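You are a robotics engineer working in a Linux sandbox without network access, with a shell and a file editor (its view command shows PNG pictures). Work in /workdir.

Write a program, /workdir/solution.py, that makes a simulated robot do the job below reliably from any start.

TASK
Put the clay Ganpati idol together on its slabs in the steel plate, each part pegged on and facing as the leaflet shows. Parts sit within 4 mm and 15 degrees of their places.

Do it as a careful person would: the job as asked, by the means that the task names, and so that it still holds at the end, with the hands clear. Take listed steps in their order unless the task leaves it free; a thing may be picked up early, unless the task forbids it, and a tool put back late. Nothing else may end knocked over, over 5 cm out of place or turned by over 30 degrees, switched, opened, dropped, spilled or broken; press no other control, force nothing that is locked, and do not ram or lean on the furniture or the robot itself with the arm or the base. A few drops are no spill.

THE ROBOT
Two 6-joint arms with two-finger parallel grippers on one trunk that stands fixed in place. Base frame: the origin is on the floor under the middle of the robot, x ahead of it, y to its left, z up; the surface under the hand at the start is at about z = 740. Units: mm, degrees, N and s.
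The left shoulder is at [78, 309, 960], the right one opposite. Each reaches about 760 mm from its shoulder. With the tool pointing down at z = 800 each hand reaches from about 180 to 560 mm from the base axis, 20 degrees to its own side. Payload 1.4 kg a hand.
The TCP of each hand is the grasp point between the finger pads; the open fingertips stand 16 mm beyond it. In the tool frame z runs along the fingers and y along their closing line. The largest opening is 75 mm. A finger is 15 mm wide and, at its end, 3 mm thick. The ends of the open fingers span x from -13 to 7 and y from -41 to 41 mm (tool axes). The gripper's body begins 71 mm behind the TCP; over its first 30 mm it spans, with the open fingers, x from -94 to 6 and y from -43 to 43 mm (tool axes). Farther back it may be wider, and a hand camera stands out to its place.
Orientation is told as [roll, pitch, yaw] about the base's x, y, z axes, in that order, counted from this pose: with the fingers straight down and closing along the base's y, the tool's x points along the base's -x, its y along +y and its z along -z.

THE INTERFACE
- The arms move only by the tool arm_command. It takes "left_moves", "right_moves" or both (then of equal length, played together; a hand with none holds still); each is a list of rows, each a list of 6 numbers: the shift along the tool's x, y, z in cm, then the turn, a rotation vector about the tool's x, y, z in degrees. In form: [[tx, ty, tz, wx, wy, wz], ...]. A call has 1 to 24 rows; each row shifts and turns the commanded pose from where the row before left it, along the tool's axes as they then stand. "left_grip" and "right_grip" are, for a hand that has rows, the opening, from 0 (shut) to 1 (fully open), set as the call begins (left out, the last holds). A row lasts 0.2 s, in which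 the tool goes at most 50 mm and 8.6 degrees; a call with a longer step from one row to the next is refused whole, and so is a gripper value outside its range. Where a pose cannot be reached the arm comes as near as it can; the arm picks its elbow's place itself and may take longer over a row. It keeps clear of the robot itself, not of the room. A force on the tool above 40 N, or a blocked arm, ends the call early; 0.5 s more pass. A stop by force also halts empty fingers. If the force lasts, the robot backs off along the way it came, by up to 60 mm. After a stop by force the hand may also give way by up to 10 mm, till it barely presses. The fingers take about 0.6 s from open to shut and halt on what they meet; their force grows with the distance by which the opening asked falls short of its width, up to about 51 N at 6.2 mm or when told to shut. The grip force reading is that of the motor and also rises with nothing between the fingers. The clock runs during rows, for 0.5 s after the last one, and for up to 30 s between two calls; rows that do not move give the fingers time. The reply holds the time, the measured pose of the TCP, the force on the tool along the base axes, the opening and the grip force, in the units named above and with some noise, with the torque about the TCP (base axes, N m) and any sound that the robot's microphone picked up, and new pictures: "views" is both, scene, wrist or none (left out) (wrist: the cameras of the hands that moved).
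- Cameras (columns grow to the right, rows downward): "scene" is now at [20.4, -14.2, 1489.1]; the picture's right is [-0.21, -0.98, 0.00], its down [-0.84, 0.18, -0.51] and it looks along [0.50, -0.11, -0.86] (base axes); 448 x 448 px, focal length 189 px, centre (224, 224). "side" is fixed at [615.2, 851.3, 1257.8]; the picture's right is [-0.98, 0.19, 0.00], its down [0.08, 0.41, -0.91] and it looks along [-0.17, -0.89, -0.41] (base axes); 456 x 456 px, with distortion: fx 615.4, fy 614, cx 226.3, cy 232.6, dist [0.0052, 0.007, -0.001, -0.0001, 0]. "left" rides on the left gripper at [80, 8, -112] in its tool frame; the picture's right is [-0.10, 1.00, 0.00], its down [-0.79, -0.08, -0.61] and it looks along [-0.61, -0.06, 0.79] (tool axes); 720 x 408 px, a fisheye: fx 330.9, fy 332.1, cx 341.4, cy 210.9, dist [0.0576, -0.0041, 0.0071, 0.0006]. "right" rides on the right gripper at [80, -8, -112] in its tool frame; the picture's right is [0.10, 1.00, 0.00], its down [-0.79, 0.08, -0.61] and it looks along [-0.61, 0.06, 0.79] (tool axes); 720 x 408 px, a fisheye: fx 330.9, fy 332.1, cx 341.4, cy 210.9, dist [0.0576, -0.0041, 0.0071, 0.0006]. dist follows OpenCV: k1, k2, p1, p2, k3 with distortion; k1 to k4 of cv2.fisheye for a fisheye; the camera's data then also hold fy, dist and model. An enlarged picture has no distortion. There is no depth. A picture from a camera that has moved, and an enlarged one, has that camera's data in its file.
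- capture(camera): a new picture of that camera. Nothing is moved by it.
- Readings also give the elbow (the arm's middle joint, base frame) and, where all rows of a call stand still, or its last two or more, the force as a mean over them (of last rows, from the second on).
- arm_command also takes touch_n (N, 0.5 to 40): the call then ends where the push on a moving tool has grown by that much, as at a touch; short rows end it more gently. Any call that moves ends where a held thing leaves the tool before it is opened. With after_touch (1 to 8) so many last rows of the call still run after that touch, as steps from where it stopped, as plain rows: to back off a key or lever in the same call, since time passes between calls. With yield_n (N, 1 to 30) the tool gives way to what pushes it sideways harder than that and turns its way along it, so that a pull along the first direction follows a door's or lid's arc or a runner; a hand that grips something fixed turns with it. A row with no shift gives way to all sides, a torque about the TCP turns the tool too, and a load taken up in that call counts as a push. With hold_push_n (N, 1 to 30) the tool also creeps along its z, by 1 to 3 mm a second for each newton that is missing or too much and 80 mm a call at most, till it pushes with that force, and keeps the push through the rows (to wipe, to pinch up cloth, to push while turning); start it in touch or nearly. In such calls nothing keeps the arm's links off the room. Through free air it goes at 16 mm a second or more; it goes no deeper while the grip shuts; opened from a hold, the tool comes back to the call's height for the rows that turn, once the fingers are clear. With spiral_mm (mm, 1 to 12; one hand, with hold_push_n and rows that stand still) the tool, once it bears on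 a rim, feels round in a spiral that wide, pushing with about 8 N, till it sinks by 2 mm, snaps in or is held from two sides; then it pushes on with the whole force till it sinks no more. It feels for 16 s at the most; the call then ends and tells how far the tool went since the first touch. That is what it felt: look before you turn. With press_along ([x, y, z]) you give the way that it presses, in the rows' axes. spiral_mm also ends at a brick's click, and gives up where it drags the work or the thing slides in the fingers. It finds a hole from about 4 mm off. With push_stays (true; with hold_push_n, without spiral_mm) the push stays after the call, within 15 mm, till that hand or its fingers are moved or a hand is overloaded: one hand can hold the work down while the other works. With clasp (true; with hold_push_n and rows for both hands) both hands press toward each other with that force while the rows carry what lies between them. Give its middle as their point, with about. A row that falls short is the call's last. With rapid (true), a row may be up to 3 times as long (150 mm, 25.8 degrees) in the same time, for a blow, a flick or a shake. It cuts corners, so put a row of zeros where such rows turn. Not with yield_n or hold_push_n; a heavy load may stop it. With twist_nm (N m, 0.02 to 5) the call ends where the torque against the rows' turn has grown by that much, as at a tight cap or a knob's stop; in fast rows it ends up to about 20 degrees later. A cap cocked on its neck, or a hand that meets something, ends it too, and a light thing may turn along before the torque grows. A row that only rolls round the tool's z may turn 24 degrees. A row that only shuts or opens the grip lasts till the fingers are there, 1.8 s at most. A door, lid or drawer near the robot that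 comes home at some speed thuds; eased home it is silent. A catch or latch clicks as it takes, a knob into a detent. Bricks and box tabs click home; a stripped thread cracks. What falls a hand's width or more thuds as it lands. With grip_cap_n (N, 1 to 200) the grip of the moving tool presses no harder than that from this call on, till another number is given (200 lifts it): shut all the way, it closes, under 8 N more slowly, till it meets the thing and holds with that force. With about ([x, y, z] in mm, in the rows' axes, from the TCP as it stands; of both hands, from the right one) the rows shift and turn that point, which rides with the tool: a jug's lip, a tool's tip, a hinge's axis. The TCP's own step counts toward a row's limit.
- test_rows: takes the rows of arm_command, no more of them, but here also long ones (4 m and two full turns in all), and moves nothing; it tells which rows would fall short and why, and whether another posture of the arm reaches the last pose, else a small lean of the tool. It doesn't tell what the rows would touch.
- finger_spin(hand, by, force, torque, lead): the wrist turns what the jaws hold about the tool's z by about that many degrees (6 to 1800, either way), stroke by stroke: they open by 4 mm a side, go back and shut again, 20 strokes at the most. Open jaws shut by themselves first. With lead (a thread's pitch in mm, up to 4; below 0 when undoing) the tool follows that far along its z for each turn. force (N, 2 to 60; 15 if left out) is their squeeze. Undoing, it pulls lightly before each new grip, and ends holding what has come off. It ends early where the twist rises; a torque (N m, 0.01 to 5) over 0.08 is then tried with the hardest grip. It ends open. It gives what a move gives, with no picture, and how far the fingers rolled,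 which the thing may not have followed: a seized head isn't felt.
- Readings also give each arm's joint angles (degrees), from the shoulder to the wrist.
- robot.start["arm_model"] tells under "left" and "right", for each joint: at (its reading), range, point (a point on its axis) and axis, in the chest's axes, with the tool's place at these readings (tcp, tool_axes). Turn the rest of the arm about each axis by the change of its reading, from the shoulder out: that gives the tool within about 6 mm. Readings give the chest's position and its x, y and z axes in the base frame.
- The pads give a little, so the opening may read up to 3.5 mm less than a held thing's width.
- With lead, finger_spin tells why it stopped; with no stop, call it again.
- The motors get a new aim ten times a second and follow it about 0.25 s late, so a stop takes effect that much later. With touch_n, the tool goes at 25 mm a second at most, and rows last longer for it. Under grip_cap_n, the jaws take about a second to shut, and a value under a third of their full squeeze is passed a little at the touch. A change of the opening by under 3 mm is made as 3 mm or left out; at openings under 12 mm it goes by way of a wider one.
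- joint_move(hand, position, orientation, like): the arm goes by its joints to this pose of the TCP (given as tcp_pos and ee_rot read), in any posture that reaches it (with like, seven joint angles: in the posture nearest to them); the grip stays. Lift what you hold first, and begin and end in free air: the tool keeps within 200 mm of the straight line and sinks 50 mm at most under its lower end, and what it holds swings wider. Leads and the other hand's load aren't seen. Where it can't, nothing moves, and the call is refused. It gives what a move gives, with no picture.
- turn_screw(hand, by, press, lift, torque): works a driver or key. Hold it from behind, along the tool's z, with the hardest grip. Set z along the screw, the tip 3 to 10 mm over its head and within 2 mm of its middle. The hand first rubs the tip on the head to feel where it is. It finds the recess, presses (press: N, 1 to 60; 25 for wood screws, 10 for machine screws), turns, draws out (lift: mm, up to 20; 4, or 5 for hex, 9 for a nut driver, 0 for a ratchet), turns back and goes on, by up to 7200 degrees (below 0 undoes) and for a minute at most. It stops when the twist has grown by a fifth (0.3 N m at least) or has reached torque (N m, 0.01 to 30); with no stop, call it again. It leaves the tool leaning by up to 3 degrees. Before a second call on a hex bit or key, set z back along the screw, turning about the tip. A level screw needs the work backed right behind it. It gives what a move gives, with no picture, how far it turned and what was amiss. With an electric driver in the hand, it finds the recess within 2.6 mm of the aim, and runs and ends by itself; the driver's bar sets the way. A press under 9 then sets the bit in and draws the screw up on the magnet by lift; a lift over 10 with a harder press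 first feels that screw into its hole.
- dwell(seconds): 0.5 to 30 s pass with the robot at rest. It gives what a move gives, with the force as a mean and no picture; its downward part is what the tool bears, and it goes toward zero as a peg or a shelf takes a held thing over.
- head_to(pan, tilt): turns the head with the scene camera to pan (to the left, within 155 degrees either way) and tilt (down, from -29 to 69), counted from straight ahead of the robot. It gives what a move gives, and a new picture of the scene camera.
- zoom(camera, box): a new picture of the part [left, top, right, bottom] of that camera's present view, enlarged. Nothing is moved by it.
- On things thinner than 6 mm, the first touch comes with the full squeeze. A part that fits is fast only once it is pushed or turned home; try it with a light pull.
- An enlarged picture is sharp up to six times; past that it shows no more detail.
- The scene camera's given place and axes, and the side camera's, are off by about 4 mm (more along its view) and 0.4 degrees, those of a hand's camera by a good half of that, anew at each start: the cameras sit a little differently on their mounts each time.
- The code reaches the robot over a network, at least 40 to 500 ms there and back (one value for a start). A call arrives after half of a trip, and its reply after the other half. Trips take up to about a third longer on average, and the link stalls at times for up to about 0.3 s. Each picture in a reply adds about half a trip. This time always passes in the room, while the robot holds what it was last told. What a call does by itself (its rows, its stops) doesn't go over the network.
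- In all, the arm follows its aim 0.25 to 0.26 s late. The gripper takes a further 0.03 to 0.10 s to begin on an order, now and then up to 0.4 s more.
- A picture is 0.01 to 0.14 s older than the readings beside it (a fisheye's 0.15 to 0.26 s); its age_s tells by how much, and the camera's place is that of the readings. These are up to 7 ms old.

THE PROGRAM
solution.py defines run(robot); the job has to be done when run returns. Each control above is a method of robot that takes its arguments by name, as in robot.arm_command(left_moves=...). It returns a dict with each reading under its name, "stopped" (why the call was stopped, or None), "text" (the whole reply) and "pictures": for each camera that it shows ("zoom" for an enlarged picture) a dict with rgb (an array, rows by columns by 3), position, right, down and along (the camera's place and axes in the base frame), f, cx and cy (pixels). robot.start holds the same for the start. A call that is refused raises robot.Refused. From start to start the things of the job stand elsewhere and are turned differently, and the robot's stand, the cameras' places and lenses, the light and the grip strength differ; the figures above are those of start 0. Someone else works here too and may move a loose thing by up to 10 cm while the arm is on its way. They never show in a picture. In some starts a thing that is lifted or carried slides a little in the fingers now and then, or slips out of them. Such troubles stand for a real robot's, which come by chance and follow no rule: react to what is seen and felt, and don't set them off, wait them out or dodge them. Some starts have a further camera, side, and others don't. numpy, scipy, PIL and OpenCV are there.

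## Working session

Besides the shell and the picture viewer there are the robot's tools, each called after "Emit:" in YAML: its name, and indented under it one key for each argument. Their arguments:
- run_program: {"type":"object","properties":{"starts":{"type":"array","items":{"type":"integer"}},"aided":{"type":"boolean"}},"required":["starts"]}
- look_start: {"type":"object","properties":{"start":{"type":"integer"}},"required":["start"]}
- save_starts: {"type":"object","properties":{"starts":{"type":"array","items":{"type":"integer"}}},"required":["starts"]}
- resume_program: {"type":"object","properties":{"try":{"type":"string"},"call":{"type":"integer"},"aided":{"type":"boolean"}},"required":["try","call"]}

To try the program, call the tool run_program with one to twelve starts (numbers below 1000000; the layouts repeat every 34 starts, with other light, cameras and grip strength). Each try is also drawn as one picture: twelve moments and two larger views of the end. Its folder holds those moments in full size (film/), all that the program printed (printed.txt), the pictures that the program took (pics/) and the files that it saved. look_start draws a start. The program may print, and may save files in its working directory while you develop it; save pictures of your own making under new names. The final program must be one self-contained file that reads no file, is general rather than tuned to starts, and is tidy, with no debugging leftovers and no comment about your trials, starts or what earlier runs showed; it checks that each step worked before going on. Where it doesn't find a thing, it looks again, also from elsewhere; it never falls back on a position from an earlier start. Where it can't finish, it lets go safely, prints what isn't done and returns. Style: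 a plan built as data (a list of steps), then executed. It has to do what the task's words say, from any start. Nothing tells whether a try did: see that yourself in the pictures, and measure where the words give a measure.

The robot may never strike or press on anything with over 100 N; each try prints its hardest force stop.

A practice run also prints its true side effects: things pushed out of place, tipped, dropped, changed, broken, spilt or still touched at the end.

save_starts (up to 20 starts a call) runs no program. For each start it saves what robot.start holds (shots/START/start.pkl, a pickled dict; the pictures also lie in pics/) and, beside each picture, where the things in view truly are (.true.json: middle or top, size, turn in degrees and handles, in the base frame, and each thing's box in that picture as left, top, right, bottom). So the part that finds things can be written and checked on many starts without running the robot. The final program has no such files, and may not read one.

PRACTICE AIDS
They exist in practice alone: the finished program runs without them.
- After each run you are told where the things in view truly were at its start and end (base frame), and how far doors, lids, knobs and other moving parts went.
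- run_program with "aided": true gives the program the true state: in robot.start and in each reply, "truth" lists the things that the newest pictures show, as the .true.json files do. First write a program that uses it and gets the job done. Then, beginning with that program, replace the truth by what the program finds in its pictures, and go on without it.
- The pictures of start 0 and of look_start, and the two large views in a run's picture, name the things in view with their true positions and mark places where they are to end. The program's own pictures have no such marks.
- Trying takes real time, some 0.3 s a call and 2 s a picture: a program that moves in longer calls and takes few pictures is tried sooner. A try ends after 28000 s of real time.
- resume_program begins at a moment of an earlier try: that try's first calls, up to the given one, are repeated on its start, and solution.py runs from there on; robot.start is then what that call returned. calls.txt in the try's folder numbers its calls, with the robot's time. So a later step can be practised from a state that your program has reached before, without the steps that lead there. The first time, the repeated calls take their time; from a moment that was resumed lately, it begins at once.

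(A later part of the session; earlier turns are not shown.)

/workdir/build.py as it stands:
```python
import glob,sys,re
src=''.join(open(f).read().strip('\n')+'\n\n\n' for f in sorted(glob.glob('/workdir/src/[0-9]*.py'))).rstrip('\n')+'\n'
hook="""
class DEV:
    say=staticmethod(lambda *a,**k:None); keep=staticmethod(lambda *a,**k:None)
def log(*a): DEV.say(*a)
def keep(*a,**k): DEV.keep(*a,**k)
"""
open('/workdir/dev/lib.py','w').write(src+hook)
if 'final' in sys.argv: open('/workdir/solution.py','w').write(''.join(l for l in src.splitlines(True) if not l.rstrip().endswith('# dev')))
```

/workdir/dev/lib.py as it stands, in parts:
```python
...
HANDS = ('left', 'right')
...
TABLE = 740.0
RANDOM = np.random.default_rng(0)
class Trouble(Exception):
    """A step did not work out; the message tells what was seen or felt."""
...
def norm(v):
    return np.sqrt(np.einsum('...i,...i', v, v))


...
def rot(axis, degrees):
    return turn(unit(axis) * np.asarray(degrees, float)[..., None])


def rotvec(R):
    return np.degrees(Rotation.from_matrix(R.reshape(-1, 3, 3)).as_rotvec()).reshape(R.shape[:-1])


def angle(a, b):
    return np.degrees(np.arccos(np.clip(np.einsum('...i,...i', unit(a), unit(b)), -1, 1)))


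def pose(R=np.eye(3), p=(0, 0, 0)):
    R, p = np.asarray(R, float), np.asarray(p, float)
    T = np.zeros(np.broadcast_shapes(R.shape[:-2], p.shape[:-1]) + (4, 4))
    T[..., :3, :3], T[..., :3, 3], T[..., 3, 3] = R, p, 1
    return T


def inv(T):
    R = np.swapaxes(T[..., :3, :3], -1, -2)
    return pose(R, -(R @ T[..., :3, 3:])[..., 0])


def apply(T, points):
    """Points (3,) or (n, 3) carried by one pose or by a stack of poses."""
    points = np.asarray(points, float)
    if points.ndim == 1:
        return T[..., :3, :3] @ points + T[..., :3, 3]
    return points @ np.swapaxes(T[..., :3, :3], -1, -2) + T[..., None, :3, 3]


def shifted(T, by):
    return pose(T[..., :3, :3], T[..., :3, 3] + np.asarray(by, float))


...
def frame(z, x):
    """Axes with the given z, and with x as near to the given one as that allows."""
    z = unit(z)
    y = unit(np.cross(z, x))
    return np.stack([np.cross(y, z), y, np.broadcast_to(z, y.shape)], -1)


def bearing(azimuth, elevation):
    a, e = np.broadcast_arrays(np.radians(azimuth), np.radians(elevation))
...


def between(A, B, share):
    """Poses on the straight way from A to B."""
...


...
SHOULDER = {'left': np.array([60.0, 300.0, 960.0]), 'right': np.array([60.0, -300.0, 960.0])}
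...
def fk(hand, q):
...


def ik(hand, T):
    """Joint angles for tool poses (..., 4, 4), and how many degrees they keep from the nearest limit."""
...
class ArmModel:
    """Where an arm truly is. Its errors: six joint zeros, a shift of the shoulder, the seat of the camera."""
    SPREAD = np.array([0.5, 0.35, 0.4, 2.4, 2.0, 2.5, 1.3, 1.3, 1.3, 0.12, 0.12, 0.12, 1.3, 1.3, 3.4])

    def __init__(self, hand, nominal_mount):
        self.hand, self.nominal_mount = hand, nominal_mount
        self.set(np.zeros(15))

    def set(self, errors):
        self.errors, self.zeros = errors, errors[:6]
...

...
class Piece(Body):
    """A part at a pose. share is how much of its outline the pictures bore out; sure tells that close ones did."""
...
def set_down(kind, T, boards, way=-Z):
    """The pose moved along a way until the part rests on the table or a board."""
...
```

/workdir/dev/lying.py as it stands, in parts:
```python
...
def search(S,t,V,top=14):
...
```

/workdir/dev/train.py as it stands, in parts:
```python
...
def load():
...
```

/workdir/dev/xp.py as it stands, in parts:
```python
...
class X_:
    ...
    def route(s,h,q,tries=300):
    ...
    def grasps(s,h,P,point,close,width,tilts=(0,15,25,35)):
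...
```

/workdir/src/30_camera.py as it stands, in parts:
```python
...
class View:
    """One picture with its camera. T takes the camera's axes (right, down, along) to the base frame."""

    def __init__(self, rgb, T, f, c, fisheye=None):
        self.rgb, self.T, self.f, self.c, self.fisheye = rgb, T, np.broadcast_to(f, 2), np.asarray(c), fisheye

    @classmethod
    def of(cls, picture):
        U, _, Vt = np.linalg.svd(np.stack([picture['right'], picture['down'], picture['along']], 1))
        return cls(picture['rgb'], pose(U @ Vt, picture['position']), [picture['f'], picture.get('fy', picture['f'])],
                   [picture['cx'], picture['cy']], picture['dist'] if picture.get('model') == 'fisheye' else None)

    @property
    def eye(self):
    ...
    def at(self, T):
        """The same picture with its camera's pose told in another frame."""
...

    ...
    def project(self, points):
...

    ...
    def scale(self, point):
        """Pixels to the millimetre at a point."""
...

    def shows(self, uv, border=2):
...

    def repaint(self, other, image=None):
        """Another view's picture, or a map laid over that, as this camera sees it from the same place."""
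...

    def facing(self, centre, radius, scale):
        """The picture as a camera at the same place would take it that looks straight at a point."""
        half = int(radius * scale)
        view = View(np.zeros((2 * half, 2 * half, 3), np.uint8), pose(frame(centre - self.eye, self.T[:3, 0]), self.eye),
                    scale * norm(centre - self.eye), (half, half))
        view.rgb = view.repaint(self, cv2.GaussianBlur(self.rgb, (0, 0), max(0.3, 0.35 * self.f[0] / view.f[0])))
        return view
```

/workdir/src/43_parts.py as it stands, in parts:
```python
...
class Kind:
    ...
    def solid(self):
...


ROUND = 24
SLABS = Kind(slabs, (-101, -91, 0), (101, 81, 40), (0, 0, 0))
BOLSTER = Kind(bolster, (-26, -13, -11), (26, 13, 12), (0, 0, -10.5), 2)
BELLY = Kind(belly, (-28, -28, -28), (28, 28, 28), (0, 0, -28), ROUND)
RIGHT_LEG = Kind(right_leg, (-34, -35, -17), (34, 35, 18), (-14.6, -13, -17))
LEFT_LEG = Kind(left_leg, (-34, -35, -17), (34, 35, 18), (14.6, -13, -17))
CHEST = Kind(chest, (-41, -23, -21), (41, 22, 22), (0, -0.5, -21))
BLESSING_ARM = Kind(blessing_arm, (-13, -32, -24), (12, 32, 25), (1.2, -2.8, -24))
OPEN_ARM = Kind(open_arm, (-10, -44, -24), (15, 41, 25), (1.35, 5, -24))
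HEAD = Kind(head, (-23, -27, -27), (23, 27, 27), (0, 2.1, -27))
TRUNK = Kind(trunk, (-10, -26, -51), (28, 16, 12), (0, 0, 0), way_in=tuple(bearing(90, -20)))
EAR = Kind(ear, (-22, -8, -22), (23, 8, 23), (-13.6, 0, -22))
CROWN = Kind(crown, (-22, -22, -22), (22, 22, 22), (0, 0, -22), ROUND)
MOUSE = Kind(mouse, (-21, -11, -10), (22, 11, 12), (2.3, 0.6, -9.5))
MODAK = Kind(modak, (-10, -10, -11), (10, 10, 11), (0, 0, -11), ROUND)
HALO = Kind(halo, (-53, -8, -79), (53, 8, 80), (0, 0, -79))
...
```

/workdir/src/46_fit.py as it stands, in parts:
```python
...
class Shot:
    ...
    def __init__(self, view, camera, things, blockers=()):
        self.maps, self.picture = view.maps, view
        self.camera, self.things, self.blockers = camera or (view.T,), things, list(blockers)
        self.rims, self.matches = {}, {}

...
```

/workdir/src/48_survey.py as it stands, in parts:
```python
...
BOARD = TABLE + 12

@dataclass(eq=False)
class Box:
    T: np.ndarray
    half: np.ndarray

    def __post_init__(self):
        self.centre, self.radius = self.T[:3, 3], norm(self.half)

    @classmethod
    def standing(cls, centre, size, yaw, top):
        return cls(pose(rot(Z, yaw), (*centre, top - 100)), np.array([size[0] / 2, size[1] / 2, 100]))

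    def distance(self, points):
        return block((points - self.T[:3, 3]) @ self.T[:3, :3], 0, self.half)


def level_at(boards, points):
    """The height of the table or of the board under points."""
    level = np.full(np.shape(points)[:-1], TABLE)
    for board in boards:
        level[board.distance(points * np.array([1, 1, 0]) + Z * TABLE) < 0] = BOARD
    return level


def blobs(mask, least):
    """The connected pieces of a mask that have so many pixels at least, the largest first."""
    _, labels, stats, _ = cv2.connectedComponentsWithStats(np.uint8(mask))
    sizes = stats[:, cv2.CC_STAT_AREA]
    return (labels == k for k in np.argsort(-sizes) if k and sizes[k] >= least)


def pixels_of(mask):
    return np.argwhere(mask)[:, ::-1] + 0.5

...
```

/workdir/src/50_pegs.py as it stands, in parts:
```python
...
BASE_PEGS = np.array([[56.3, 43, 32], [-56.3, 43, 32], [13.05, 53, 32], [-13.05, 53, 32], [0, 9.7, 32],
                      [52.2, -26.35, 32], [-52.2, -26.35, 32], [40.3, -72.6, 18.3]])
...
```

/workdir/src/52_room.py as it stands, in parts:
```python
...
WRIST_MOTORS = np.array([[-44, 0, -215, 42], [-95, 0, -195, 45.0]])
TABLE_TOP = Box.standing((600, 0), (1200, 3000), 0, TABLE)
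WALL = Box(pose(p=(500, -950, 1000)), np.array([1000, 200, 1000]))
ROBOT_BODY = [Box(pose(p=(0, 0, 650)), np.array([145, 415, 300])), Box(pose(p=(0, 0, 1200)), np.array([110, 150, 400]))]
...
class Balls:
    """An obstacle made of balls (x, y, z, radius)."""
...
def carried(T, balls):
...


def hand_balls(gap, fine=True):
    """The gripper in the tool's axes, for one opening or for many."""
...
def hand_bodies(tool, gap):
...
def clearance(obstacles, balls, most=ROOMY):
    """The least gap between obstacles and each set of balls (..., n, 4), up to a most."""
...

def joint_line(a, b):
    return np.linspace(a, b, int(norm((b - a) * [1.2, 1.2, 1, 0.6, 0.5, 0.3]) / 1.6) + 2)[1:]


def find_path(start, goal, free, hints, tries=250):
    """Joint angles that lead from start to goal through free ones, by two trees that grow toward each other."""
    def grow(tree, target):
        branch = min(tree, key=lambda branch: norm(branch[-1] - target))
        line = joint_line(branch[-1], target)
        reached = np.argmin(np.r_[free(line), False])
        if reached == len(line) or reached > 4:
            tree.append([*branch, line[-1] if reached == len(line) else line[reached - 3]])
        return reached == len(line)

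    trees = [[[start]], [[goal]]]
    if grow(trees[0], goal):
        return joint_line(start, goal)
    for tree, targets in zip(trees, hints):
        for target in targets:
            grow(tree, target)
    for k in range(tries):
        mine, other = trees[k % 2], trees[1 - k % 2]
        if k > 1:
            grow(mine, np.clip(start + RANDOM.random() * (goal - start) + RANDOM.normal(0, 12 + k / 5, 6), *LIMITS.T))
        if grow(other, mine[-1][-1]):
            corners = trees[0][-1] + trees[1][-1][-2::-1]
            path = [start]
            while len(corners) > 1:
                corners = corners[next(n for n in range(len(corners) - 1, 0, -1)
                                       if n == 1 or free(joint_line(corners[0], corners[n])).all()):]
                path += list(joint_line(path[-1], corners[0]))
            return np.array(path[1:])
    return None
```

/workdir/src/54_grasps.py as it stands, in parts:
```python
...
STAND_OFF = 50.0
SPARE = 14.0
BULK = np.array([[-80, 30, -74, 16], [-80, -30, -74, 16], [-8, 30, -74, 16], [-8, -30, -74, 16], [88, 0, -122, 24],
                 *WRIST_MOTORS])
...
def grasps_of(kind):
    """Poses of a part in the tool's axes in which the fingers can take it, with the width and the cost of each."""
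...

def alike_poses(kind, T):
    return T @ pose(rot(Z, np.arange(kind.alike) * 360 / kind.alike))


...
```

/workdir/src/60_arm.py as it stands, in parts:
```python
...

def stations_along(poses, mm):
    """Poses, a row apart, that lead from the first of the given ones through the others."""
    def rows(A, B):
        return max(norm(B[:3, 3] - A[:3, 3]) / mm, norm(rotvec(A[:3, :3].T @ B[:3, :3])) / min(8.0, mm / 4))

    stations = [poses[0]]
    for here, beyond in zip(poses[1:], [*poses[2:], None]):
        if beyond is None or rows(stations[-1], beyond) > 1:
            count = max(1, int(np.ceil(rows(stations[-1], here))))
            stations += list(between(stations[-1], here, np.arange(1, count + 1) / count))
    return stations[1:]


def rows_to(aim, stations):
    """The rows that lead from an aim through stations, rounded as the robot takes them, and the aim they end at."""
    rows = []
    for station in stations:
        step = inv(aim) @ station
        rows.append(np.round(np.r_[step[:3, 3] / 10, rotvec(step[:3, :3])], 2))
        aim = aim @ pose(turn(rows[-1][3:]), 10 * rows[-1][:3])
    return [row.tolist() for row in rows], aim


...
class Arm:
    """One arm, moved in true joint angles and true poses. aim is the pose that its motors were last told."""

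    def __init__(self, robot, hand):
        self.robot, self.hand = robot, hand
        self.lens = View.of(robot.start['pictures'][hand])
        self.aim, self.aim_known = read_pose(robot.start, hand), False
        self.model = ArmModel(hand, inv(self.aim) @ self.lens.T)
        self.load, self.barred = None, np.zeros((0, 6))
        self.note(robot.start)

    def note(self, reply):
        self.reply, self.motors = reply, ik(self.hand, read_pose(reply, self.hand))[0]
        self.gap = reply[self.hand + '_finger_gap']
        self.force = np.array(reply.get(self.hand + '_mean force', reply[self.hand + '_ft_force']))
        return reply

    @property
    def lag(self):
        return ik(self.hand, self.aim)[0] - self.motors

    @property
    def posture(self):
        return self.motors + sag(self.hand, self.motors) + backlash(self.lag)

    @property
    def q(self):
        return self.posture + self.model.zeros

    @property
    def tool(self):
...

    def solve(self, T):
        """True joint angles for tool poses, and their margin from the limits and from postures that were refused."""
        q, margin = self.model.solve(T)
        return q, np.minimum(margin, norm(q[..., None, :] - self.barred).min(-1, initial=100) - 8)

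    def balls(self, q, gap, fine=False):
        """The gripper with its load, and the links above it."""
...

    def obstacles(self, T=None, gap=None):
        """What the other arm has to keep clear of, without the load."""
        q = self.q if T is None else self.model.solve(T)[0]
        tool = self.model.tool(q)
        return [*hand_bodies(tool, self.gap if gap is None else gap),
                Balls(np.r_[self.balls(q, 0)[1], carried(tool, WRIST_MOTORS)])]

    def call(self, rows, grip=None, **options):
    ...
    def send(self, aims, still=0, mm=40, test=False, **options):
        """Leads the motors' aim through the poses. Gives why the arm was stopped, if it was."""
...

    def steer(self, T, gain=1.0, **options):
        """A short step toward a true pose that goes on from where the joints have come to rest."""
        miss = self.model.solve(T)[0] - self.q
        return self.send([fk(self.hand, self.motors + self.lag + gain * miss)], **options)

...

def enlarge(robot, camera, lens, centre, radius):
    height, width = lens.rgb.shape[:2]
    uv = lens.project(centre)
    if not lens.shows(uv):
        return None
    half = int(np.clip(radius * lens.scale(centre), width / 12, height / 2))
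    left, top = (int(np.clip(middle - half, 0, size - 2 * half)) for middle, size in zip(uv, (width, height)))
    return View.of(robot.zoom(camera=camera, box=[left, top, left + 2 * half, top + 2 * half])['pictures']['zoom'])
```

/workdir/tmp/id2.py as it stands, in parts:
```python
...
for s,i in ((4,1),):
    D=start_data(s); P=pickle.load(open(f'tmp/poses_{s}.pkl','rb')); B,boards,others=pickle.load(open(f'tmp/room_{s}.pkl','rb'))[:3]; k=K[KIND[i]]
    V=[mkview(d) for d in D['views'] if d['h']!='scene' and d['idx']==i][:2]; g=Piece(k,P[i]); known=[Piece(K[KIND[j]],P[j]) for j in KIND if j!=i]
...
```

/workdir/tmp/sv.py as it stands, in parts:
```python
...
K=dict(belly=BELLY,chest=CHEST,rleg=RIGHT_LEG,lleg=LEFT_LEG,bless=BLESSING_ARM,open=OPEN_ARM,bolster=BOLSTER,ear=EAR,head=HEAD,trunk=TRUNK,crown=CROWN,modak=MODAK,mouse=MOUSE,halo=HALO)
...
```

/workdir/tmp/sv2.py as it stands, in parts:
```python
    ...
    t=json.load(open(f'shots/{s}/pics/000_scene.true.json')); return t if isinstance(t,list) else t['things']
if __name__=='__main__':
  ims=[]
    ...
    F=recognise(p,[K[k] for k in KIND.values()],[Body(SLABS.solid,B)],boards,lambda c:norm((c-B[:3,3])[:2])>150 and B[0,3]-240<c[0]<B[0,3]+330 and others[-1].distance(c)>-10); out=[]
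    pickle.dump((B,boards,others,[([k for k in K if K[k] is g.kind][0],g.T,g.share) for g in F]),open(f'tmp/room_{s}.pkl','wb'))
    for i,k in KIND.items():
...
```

```bash
cd /workdir; python - <<'E'
p='src/54_grasps.py'; s=open(p).read()
a=s.index("def alike_poses")
s=s[:a]+'''def alike_poses(kind, T, most=ROUND):
    """The poses (alike, ..., 4, 4) in which a part looks as it does at T."""
    count = min(kind.alike, most)
    return np.array([T @ pose(rot(Z, 360 * k / count)) for k in range(count)])


def opening_for(width):
    return np.minimum(width + SPARE, 75)


def backed(tools, distance):
    return tools @ pose(p=-np.multiply.outer(distance, Z))


class Visits:
    """What it costs an arm to take or leave a part with its tool at each pose of a table; a column's rows are choices.

    The empty hand comes and goes along its fingers, the loaded one by lift. Costs are first told by reach and posture
    alone; check() adds what the nearness of obstacles costs."""

    def __init__(self, arm, tools, widths, costs, lift, obstacles, least=2.2):
        self.arm, self.tools, self.lift, self.obstacles, self.least = arm, tools, lift, obstacles, least
        self.widths = np.broadcast_to(widths, tools.shape[:2])
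        self.cost, self.checked = np.full(tools.shape[:2], np.inf), np.zeros(tools.shape[:2], bool)
        heights = tools[..., 2, :3] @ BULK[:, :3].T + tools[..., 2, 3:] - BULK[:, 3]
        near = norm(tools[..., :3, 3] - SHOULDER[arm.hand]) < 780
        for cells in np.array_split(np.argwhere(near & (heights.min(-1) > TABLE + 8)), 1 + near.sum() // 5000):
            T = tools[tuple(cells.T)]
            margin = arm.solve(np.array([T, shifted(T, lift), backed(T, STAND_OFF)]))[1].min(0)
            posture = 5 / np.maximum(margin, 1) + (angle(T[:, :3, 2], -Z) / 60) ** 2 + 3 * T[:, 2, 1] ** 2
            self.cost[tuple(cells.T)] = np.where(margin > least + 1.5, posture, np.inf)
        self.cost += costs

    def check(self, rows, columns):
        new = ~self.checked[rows, columns]
        rows, columns = rows[new], columns[new]
        self.checked[rows, columns] = True
        for spare, back, lift in ((1, 0, 0), (0, 0, 0), (1, 18, 0), (0, 0, 0.4), (1, STAND_OFF, 0), (0, 0, 1)):
            tools, widths = shifted(backed(self.tools[rows, columns], back), lift * self.lift), self.widths[rows, columns]
            hand = carried(tools, hand_balls(opening_for(widths) if spare else widths))
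            gaps = clearance(self.obstacles + ROBOT_BODY, hand, 10)
            if spare and not back:
                links = self.arm.balls(self.arm.solve(tools)[0], 0)[1]
                gaps = np.minimum(gaps, clearance(self.obstacles, links, 20) / 2)
            clear = gaps > self.least
            self.cost[rows, columns] += np.where(clear, (10 / np.maximum(gaps, 1.5) - 1) / 4, np.inf)
            rows, columns = rows[clear], columns[clear]

    def best(self, column):
        return self.tools[self.cost[:, column].argmin(), column]


def cheapest(visits, count=1, costs=0.0):
    """The columns that cost least for all visits together, and their costs."""
    for _ in range(40):
        total = costs + sum(visit.cost.min(0) for visit in visits)
        order = np.argsort(total)[:np.isfinite(total).sum()]
        known = np.all([visit.checked[visit.cost[:, order].argmin(0), order] for visit in visits], 0)
        if known[:count].all():
            break
        for visit in visits:
            rows = np.argsort(visit.cost[:, order[~known][:32]], 0)[:1 + 32 // (~known).sum()]
            visit.check(rows.ravel(), np.resize(order[~known][:32], rows.size))
    return order[known][:count], total[order[known][:count]]
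'''
open(p,'w').write(s)

p='src/48_survey.py'; s=open(p).read()
s=s.replace('''    """The height of the table or of the board under points."""
    level = np.full(np.shape(points)[:-1], TABLE)
    for board in boards:
        level[board.distance(points * np.array([1, 1, 0]) + Z * TABLE) < 0] = BOARD
''','''    """The height of the table, or of the last of the boards, under points."""
    level = np.full(np.shape(points)[:-1], TABLE)
    for board in boards:
        level[board.distance(points * np.array([1, 1, 0]) + Z * TABLE) < 0] = board.centre[2] + board.half[2]
''').replace('''    half: np.ndarray

    def __post_init__(self):
        self.centre, self.radius = self.T[:3, 3], norm(self.half)
''','''    half: np.ndarray

    @property
    def centre(self):
        return self.T[:3, 3]

    @property
    def radius(self):
        return norm(self.half)
''')
open(p,'w').write(s)

p='src/30_camera.py'; s=open(p).read()
s=s.replace('''np.asarray(c), fisheye
''','''np.asarray(c), fisheye
        self.hand, self.hidden_by = None, []
''').replace('''        view.rgb = view.repaint(self, cv2''','''        view.hand, view.hidden_by = self.hand, self.hidden_by
        view.rgb = view.repaint(self, cv2''').replace('''to the base frame."""

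    def __init__(self, rgb''','''to the base frame.

    A picture from a gripper also tells its hand, and the grippers' bodies that stood in it."""

    def __init__(self, rgb''')
open(p,'w').write(s)
p='src/46_fit.py'; s=open(p).read()
s=s.replace("things, list(blockers)","things, [*blockers, *view.hidden_by]")
open(p,'w').write(s)

p='src/50_pegs.py'; s=open(p).read()
a=s.index("@dataclass\nclass Sighting")
s=s[:a]+'''@dataclass
class Sighting:
    """Base pegs in one picture. posture is the arm's joint angles before its zeros are added."""
    view: View
    posture: np.ndarray
    pegs: np.ndarray
    pixels: np.ndarray


def calibrate(sightings, models, base):
    """Fits the arms' errors and the base's place to all sightings; gives that place and each sighting's miss."""
    def unpack(x):
        for k, hand in enumerate(HANDS):
            models[hand].set(x[3 + 15 * k:18 + 15 * k])
        return shifted(base @ pose(rot(Z, x[2])), (x[0], x[1], 0))

    def misses(x):
        pegs = apply(unpack(x), BASE_PEGS)
        cameras = {hand: iter(models[hand].tool(postures[hand] + models[hand].zeros) @ models[hand].mount)
                   for hand in HANDS}
        return [(s.view.at(next(cameras[s.view.hand])).project(pegs[s.pegs]) - s.pixels) / s.view.scale(base[:3, 3])
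                for s in sightings]

    def residuals(x):
        r = np.concatenate(misses(x)).ravel() / 0.6
        return np.r_[r / (1 + (r / 2) ** 2) ** 0.25, x / spread]

    postures = {hand: np.reshape([s.posture for s in sightings if s.view.hand == hand], (-1, 6)) for hand in HANDS}
    spread = np.r_[8, 8, 2, ArmModel.SPREAD, ArmModel.SPREAD]
    x = least_squares(residuals, np.r_[0, 0, 0, *(models[hand].errors for hand in HANDS)], x_scale=spread, ftol=1e-4,
                      max_nfev=20).x
    return unpack(x), np.array([np.median(norm(m)) for m in misses(x)])
'''
open(p,'w').write(s)

p='src/52_room.py'; s=open(p).read()
a=s.index("def joint_line")
s=s[:a]+'''class Room:
    """What is known of the things on the table."""

    def __init__(self, base, boards, furniture):
        self.boards, self.furniture, self.loose, self.seated = boards, furniture, [], {'slabs': Piece(SLABS, base)}

    @property
    def base(self):
        return self.seated['slabs'].T

    @property
    def levels(self):
        """What a part may lie on."""
        return self.boards + [Box(self.base @ pose(p=(0, y, 0)), np.array(half))
                              for y, half in ((-5, (98, 83, 15)), (7.4, (83, 58, 27)))]

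    def pieces(self, without=None):
        return [piece for piece in (*self.seated.values(), *self.loose) if piece is not without]

    def obstacles(self, without=None):
        """The ground counts as a little lower than it is, since a fingertip may touch it."""
        ground = [Box(shifted(box.T, -3 * Z), box.half) for box in (TABLE_TOP, *self.boards)]
        rim = Balls(carried(self.base, np.c_[141 * bearing(np.arange(0, 360, 4), 0) + 7 * Z, np.full(90, 10)]))
        return [WALL, rim, *ground, *self.furniture,
                *(piece if piece.sure or piece.radius > 35 else Balls(np.array([[*piece.centre, piece.radius + 2]]))
                  for piece in self.pieces(without))]

    def on_table(self, points):
        """Whether a part may lie at points."""
        ahead = points[..., 0] - self.base[0, 3]
        return (ahead > -240) & (ahead < 360) & (abs(points[..., 1] + 100) < 680) & (self.furniture[-1].distance(points) > -10)

    def move(self, by):
        for thing in (*self.boards, *self.furniture, *self.pieces()):
            thing.T = by @ thing.T

    def seat(self, step):
        """Where a part belongs: on its peg as that stands, square to the slabs unless its own peg is square."""
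        bearer = self.seated[step.on].T
        axes = (bearer if step.kind is TRUNK else self.base)[:3, :3] @ rot(Z, step.yaw)
        return pose(axes, apply(bearer, step.peg) - axes @ step.kind.hole)

    def free_spots(self, piece):
        """Level places on the table or a board with room for a part and a hand, well spread."""
        grid = np.stack(np.meshgrid(np.arange(-150, 100, 12) + self.base[0, 3], np.arange(-600, 400, 12), TABLE), -1)
        spots, radius = grid.reshape(-1, 3), min(piece.radius, 45)
        levels = level_at(self.boards, spots[:, None] + (radius + 6) * bearing(np.arange(0, 360, 45), 0))
        spots = np.c_[spots[:, :2], levels[:, 0]][np.ptp(levels, axis=1) == 0]
        spots = spots[norm(spots - self.base[:3, 3]) > 160 + radius]
        probes = np.c_[spots + 10 * Z, np.full(len(spots), radius)][:, None]
        gaps = clearance([*self.furniture, *self.pieces(piece)], probes, 45) - abs(spots[:, 1] + 50) / 100
        chosen = []
        while len(chosen) < 14 and gaps.max(initial=0) > 12:
            chosen.append(spots[gaps.argmax()])
            gaps[norm(spots - chosen[-1]) < 60] = 0
        return np.reshape(chosen, (-1, 3))


'''+s[a:]
s=s.replace('''        return joint_line(start, goal)
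''','''        return [start, goal]
''').replace('''                path += list(joint_line(path[-1], corners[0]))
            return np.array(path[1:])''','''                path.append(corners[0])
            return path''').replace('"""Joint angles that lead from start to goal through free ones, by two trees that grow toward each other."""','"""The corners of a way through free joint angles, found by two trees that grow toward each other."""')
open(p,'w').write(s)

p='src/60_arm.py'; s=open(p).read()
a=s.index("def stations_along"); b=s.index("def rows_to")
s=s[:a]+'''def stations_along(poses, mm):
    """Poses, a row apart, that lead through the given ones at so many mm a row, easing in and out."""
    poses = np.array(poses)
    steps = inv(poses[:-1]) @ poses[1:]
    way = np.cumsum(np.r_[0, np.maximum(norm(steps[:, :3, 3]) / mm, norm(rotvec(steps[:, :3, :3])) / min(7.8, mm / 4))])
    for count in itertools.count(1):
        speeds = np.minimum(0.4 * np.minimum(np.arange(count) + 1, count - np.arange(count)), 1)
        if speeds.sum() >= way[-1]:
            places = np.interp(np.cumsum(speeds[:-1]) / speeds.sum() * way[-1], way, np.arange(len(poses)))
            return [*(between(poses[int(at)], poses[int(at) + 1], at % 1) for at in places), poses[-1]]


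'''+s[b:]
s=s.replace("re.search(r'rows? (\\d+)', text)","re.search(r'row (\\d+)', text)")
s=s.replace("        self.load, self.barred = None, np.zeros((0, 6))\n","        self.other, self.load, self.barred = None, None, np.zeros((0, 6))\n")
s=s.replace('''Its errors''','''Its errors''')
s=s.replace('''    """One arm, moved in true joint angles and true poses. aim is the pose that its motors were last told."""''','''    """One arm, moved in true joint angles and true poses.

    aim is the pose that its motors were last told, load the piece that it holds, told in the tool's axes."""''')
s=s.replace('''    def solve(self, T):
        """True joint angles for tool poses, and their''','''    @property
    def held(self):
        return Piece(self.load.kind, self.tool @ self.load.T)

    def solve(self, T):
        """True joint angles for tool poses, and their''')
s=s.replace('''        """What the other arm has to keep clear of, without the load."""
        q = self.q if T is None else self.model.solve(T)[0]
        tool = self.model.tool(q)
        return [*hand_bodies(tool, self.gap if gap is None else gap),
                Balls(np.r_[self.balls(q, 0)[1], carried(tool, WRIST_MOTORS)])]
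''','''        """What the other arm has to keep clear of, as this one stands or with its tool at T; the load comes last."""
        q = self.q if T is None else self.model.solve(T)[0]
        tool = self.model.tool(q)
        return [*hand_bodies(tool, self.gap), Balls(np.r_[self.balls(q, 0)[1], carried(tool, WRIST_MOTORS)]),
                *([Piece(self.load.kind, tool @ self.load.T)] if self.load else [])]
''').replace("def obstacles(self, T=None, gap=None)","def obstacles(self, T=None)")
a=s.index("    def steer"); b=s.index("def enlarge")
s=s[:a]+'''    def steer(self, T, **options):
        """A step to a true pose that goes on from where the joints have come to rest."""
        miss = self.model.solve(T)[0] - self.q
        stopped = self.send([fk(self.hand, self.motors + self.lag + miss)], **{'mm': 14} | options)
        if stopped:
            raise Trouble(f'the {self.hand} arm was stopped: {stopped}')

    def creep(self, goal, way, step, guided=0.0, within=np.inf):
        """Goes along a line to a goal in short steps and gives how far short of it the tool was held up.

        It is steered onto the line, to within so many mm, but not over the last stretch, where something guides it."""
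        push, least, waits = 0.0, np.inf, 0
        for _ in range(50):
            tool = self.tool
            left = (goal - tool)[:3, 3] @ way
            aside = (goal - tool)[:3, 3] - left * way
            log('creep', left, aside, push, self.force)  # dev
            waits += left < 0.6
            if waits > 3 or left < 0.6 and norm(aside) < within:
                break
            if push - least > 4.5:
                self.steer(shifted(tool, (least - push + 1) * way))
                break
            ahead, share = np.clip(left, 0, step), 0.75 * (left > guided or not guided)
            self.steer(pose(between(tool, goal, share)[:3, :3], tool[:3, 3] + ahead * way + share * aside))
            push += ahead - (self.tool - tool)[:3, 3] @ way
            least = min(least, push)
        return left

    def look(self, centre, radius, scale=None):
        """An enlarged picture of a ball round a point, at so many pixels a mm if that is given."""
        view = enlarge(self.robot, self.hand, self.lens.at(self.tool @ self.model.mount), centre, radius)
        self.motors = ik(self.hand, view.T @ inv(self.model.nominal_mount))[0]
        view = view.at(self.tool @ self.model.mount)
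        view.hand = self.hand
        view.hidden_by = hand_bodies(self.tool, self.gap)[1:] + hand_bodies(self.other.tool, self.other.gap)
        return view.facing(centre, radius, scale) if scale else view


'''+s[b:]
s=s.replace('''    if not lens.shows(uv):
        return None
''','')
open(p,'w').write(s)
E
cat > src/62_routes.py <<'E'

# ======================================================================== how a part gets to its place

LIFT = 45 * Z
EASY = 5.0


@dataclass
class Route:
    """What to do with a part held in one of some grasps: 'seat' it, 'rest' it or 'pass' it on, with the tool at a pose.

    To pass it, the other hand takes it in the grasp given by onward, at a width."""
    cost: float
    grasp: int
    action: str
    tool: np.ndarray
    onward: np.ndarray = None
    width: float = 0.0


class Planner:
    """Weighs the ways to bring a piece to the seat of a step: at once, by way of the table, or from hand to hand."""

    def __init__(self, arms, room, step, piece):
        self.arms, self.room, self.piece, self.kind = arms, room, piece, step.kind
        self.grasps, self.widths, self.costs = grasps_of(step.kind)
        self.obstacles, self.detour = room.obstacles(piece), 1.5
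        self.seats = alike_poses(step.kind, room.seat(step))[:, None]
        self.way_out = -(step.length + 25) * room.seat(step)[:3, :3] @ step.kind.way_in
        self.placings = {arm: self.visits(arm, self.seats, self.way_out) for arm in arms}

    def visits(self, arm, poses, lift):
        return Visits(arm, poses @ inv(self.grasps), self.widths, 0, lift, self.obstacles)

    @functools.cache
    def final_grasps(self, arm):
        return cheapest([self.placings[arm]], 100, self.costs)

    def first_grasp(self, T, lift=LIFT):
        """The arm that is to take the piece where it lies, the piece's pose in its tool, and the width there."""
        picks = {arm: self.visits(arm, alike_poses(self.kind, T)[:, None], lift) for arm in self.arms}
        options = [(cost, arm, grasp) for arm in self.arms
                   for grasp, cost in zip(*cheapest([picks[arm], self.placings[arm]], 1, self.costs))]
        log('direct', [(round(cost, 1), arm.hand) for cost, arm, _ in options])  # dev
        if min((cost for cost, _, _ in options), default=np.inf) > EASY + self.detour - 1.5:
            for arm in self.arms:
                chosen, costs = cheapest([picks[arm]], 120, self.costs)
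                routes = self.detours(arm, self.grasps[chosen], self.widths[chosen], costs, T) if len(chosen) else []
                options += [(route.cost, arm, chosen[route.grasp]) for route in routes]
                log('detours', arm.hand, len(chosen), [(round(route.cost, 1), route.action) for route in routes])  # dev
        if not options:
            raise Trouble('no way was found to take it and bring it to its place')
        _, arm, grasp = min(options, key=lambda option: option[0])
        return arm, inv(picks[arm].best(grasp)) @ T, self.widths[grasp]

    def onward(self, arm, rest, seat=True):
        """The best route for the piece as the arm holds it; rest is how it lay before."""
        G, width = arm.load.T[None], np.array([arm.gap + 1.5])
        placing = Visits(arm, self.seats @ inv(G), width, 0, self.way_out, self.obstacles, 0.3)
        routes = [Route(cost, 0, 'seat', placing.best(0)) for cost in cheapest([placing])[1] if seat]
        if not routes or routes[0].cost > EASY + self.detour:
            routes += self.detours(arm, G, width, np.zeros(1), rest, 0.3)
        log('onward', [(round(route.cost, 1), route.action) for route in routes])  # dev
        return min(routes, key=lambda route: route.cost, default=None)

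    def detours(self, arm, grasps, widths, costs, rest, least=2.2):
        return [*self.by_table(arm, grasps, widths, costs, rest, least), *self.by_hand(arm, grasps, widths, costs, least)]

    def rests(self, lying):
        """Poses in which the piece can be left at the free spots: upright, or as it lay."""
        axes = [] if self.kind is TRUNK else list(rot(Z, np.arange(0, 360 / self.kind.alike, 30)))
        if lying[2, 2] < 0.75 or self.kind is TRUNK:
            axes += list(rot(Z, np.arange(0, 360, 30)) @ lying[:3, :3])
        return np.reshape([set_down(self.kind, pose(R, spot - R @ self.kind.solid.centre), self.room.boards)
                           for spot in self.room.free_spots(self.piece) for R in axes], (-1, 4, 4))

    def by_table(self, arm, grasps, widths, costs, lying, least):
        def visits(arm, grasps, widths, costs, turns):
            tools = turns[:, None] @ inv(grasps)[:, None]
            return Visits(arm, tools.reshape(-1, len(rests), 4, 4), np.tile(widths, len(turns))[:, None],
                          np.tile(costs, len(turns))[:, None], LIFT, self.obstacles, least)

        rests = self.rests(lying)
        if len(rests):
            upright, turns = rests[:, 2, 2] > 0.99, alike_poses(self.kind, rests, 12)
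            leave = visits(arm, grasps, widths, costs, np.where(upright[:, None, None], turns, rests))
            topples = 4.0 * (upright & (self.kind in (EAR, HALO)))
            for taker in self.arms:
                chosen, onward = (a[:240 // (2 + len(turns))] for a in self.final_grasps(taker))
                if len(chosen):
                    take = visits(taker, self.grasps[chosen], self.widths[chosen], onward, turns)
                    for k, cost in zip(*cheapest([leave, take], 1, self.detour + topples)):
                        yield Route(cost, leave.cost[:, k].argmin() % len(grasps), 'rest', leave.best(k))

    def by_hand(self, giver, grasps, widths, costs, least):
        chosen, onward = self.final_grasps(giver.other)
        others, other_widths = self.grasps[chosen], self.widths[chosen]
        total = self.detour + 2 + costs[:, None] + onward
        total[angle(grasps[:, None, 2, :3], others[:, 2, :3]) < 70] = np.inf
        taker = np.concatenate([carried(inv(others), hand_balls(gap)) for gap in (other_widths, opening_for(other_widths))], 1)
        for row, G, width in zip(total, grasps, widths):
            apart = np.flatnonzero(np.isfinite(row))
            gaps = clearance(hand_bodies(inv(G), width) + hand_bodies(inv(G), opening_for(width))[1:], taker[apart], 10)
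            row[apart] += np.where(gaps > least, 10 / np.maximum(gaps, 1.5) - 1, np.inf)
        for _ in range(12):
            if not np.isfinite(total).any():
                break
            i, j = np.unravel_index(total.argmin(), total.shape)
            for cost, tool in self.meetings(giver, grasps[i], others[j]):
                yield Route(total[i, j] + cost, i, 'pass', tool, others[j], other_widths[j])
                return
            total[np.outer(angle(grasps[:, 2, :3], grasps[i, 2, :3]) < 20, angle(others[:, 2, :3], others[j, 2, :3]) < 20)] = np.inf

    def meetings(self, giver, grasp, other):
        """Poses of the giver's tool at which the other hand can take the piece, with their costs; the best first."""
        places = RANDOM.uniform((self.room.base[0, 3] - 140, -200, 850), (520, 220, 960), (5000, 3))
        poses = pose(Rotation.random(len(places), RANDOM).as_matrix(), places)
        tools = {giver: poses @ inv(grasp), giver.other: poses @ inv(other)}
        margin = np.min([arm.solve(backed(T, back))[1] for arm, T in tools.items() for back in (0, STAND_OFF)], 0)
        costs = 12 / np.maximum(margin, 1) + (norm((places - self.room.base[:3, 3])[:, :2]) < 170) + (places[:, 2] - 850) / 200
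        for k in np.argsort(costs + 100 * (margin < 6))[:min((margin >= 6).sum(), 25)]:
            gaps = []
            for arm, T in tools.items():
                hand, links = arm.balls(arm.solve(backed(T[k], np.array([0, STAND_OFF])))[0], 50)
                gaps += [clearance(self.obstacles + ROBOT_BODY, hand, 30), clearance(self.obstacles, links, 30),
                         clearance(arm.other.obstacles(tools[arm.other][k])[3:4], np.concatenate([hand, links], 1), 30)]
            if np.min(gaps) > 20:
                yield costs[k], tools[giver][k]
E
cat > src/44_plan.py <<'E'
E
rm src/44_plan.py; cat >> src/43_parts.py <<'E'


@dataclass(frozen=True)
class Step:
    """A part goes on a peg of another: the peg's foot in that one's axes, its length, and the part's turn on it."""
    name: str
    kind: Kind
    on: str
    peg: tuple
    length: float
    yaw: float = 0.0


PLAN = [
    Step('right bolster', BOLSTER, 'slabs', (-56.4, 43.7, 27.0), 11.0),
    Step('left bolster', BOLSTER, 'slabs', (56.4, 43.7, 27.0), 11.0),
    Step('belly', BELLY, 'slabs', (0, 10.4, 27.0), 11.4),
    Step('right leg', RIGHT_LEG, 'slabs', (-52.4, -25.9, 27.0), 11.6),
    Step('left leg', LEFT_LEG, 'slabs', (52.4, -25.9, 27.0), 11.6),
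    Step('chest', CHEST, 'belly', (0, 0, 15.0), 12.5),
    Step('blessing arm', BLESSING_ARM, 'right leg', (-14.2, -0.1, 7.1), 10.0),
    Step('open-handed arm', OPEN_ARM, 'left leg', (14.2, -0.1, 7.1), 10.0),
    Step('head', HEAD, 'chest', (0, -0.5, 8.9), 12.4),
    Step('trunk', TRUNK, 'head', (0, -19.4, -10.9), 15.5),
    Step('right ear', EAR, 'chest', (-32.2, 1.5, 8.9), 12.4, 180),
    Step('left ear', EAR, 'chest', (32.2, 1.5, 8.9), 12.4),
    Step('crown', CROWN, 'head', (0, 2.1, 15.0), 11.0),
    Step('mouse', MOUSE, 'slabs', (40.4, -72.3, 14.8), 8.6),
    Step('modak', MODAK, 'open-handed arm', (1.5, -30.7, -15.2), 10.0),
    Step('halo', HALO, 'slabs', (0, 53.7, 27.0), 11.3),
]
E
python build.py; cat > tmp/rt.py <<'E'
from sv2 import *
class Fake:
    def __init__(s): s.start=pickle.load(open('shots/0/start.pkl','rb'))
def world(s):
    B,boards,others=pickle.load(open(f'tmp/room_{s}.pkl','rb'))[:3]; P=pickle.load(open(f'tmp/poses_{s}.pkl','rb')); B=B.copy(); B[2,3]=TABLE
    room=Room(B,boards,others); r=Fake(); A=[Arm(r,h) for h in HANDS]; A[0].other,A[1].other=A[1],A[0]
    for i,k in KIND.items(): p=Piece(K[k],set_down(K[k],P[i],boards)); p.sure=True; room.loose.append(p)
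    return room,A
if __name__=='__main__':
  for s in map(int,sys.argv[1:]):
    room,A=world(s); print('start',s,room.base[:2,3])
    for st in PLAN:
        L=[]; DEV.say=lambda *a:L.append(' '.join(map(str,a)).replace('np.float64','').replace("'",'').replace('(','').replace(')',''))
        c=[p for p in room.loose if p.kind is st.kind]; p=min(c,key=lambda p:norm(p.centre-room.seat(st)[:3,3])); t=time.process_time()
        try:
            arm,G,w=Planner(A,room,st,p).first_grasp(p.T); o='%s w%.0f tilt%.0f/%.0f'%(arm.hand,w,angle((p.T@inv(G))[:3,2],-Z),angle(G[2,:3],-Z))
        except Trouble as e: o='FAIL'
        print(' %-8s %.0fs'%(st.name[:8],time.process_time()-t),o,'; '.join(L),flush=True)
        room.loose.remove(p); p.T=room.seat(st); room.seated[st.name]=p
E
(OMP_NUM_THREADS=1 python tmp/rt.py 1 > tmp/o1.txt 2>&1 &  OMP_NUM_THREADS=1 python tmp/rt.py 0 > tmp/o2.txt 2>&1; wait); cat tmp/o1.txt tmp/o2.txt
```

```text
start 1 [ 519.6 -149.5]
 right bo 2s FAIL direct []; detours left 21 []; detours right 0 []
 left bol 0s right w25 tilt6/6 direct [7.7, right]; detours left 0 []; detours right 7 [13.8, rest]
 belly    1s right w56 tilt45/45 direct [2.1, left, 1.8, right]
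 right le 1s FAIL direct []; detours left 28 []; detours right 46 []
 left leg 1s FAIL direct []; detours left 0 []; detours right 13 []
 chest    0s right w44 tilt1/1 direct [1.8, right]
 blessing 1s right w5 tilt30/30 direct [8.7, left, 3.8, right]
 open-han 1s FAIL direct []; detours left 0 []; detours right 120 []
 head     0s right w46 tilt45/45 direct [4.7, left, 3.4, right]
 trunk    1s FAIL direct []; detours left 0 []; detours right 0 []
 right ea 1s right w14 tilt24/30 direct []; detours left 0 []; detours right 9 [13.3, rest, 10.3, rest, 12.0, pass]
 left ear 0s left w36 tilt35/100 direct []; detours left 2 [13.6, pass]; detours right 0 []
 crown    0s FAIL direct []; detours left 0 []; detours right 0 []
 mouse    0s FAIL direct []; detours left 4 []; detours right 0 []
 modak    1s FAIL direct []; detours left 0 []; detours right 12 []
 halo     1s FAIL direct []; detours left 0 []; detours right 0 []
start 0 [ 476.6 -196.6]
 right bo 2s FAIL direct []; detours left 5 []; detours right 0 []
 left bol 0s right w25 tilt6/6 direct [7.7, right]; detours left 0 []; detours right 8 [13.8, rest]
 belly    1s right w56 tilt30/30 direct [2.1, left, 1.2, right]
 right le 1s FAIL direct []; detours left 18 []; detours right 5 []
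 left leg 1s FAIL direct []; detours left 0 []; detours right 14 []
 chest    0s right w44 tilt2/1 direct [1.6, right]
 blessing 2s left w20 tilt12/12 direct []; detours left 120 [12.8, rest, 7.0, rest, 10.3, pass]; detours right 23 [8.2, rest, 15.8, pass]
 open-han 1s FAIL direct []; detours left 0 []; detours right 120 []
 head     0s FAIL direct []; detours left 0 []; detours right 0 []
 trunk    1s left w5 tilt13/90 direct []; detours left 26 [15.1, pass]; detours right 8 [19.2, pass]
 right ea 1s right w5 tilt8/0 direct [2.5, right]
 left ear 0s FAIL direct []; detours left 0 []; detours right 0 []
 crown    0s FAIL direct []; detours left 0 []; detours right 0 []
 mouse    0s FAIL direct []; detours left 3 []; detours right 0 []
 modak    2s FAIL direct []; detours left 0 []; detours right 12 []
 halo     1s right w10 tilt46/45 direct []; detours left 0 []; detours right 120 [14.3, rest, 11.8, rest]
```

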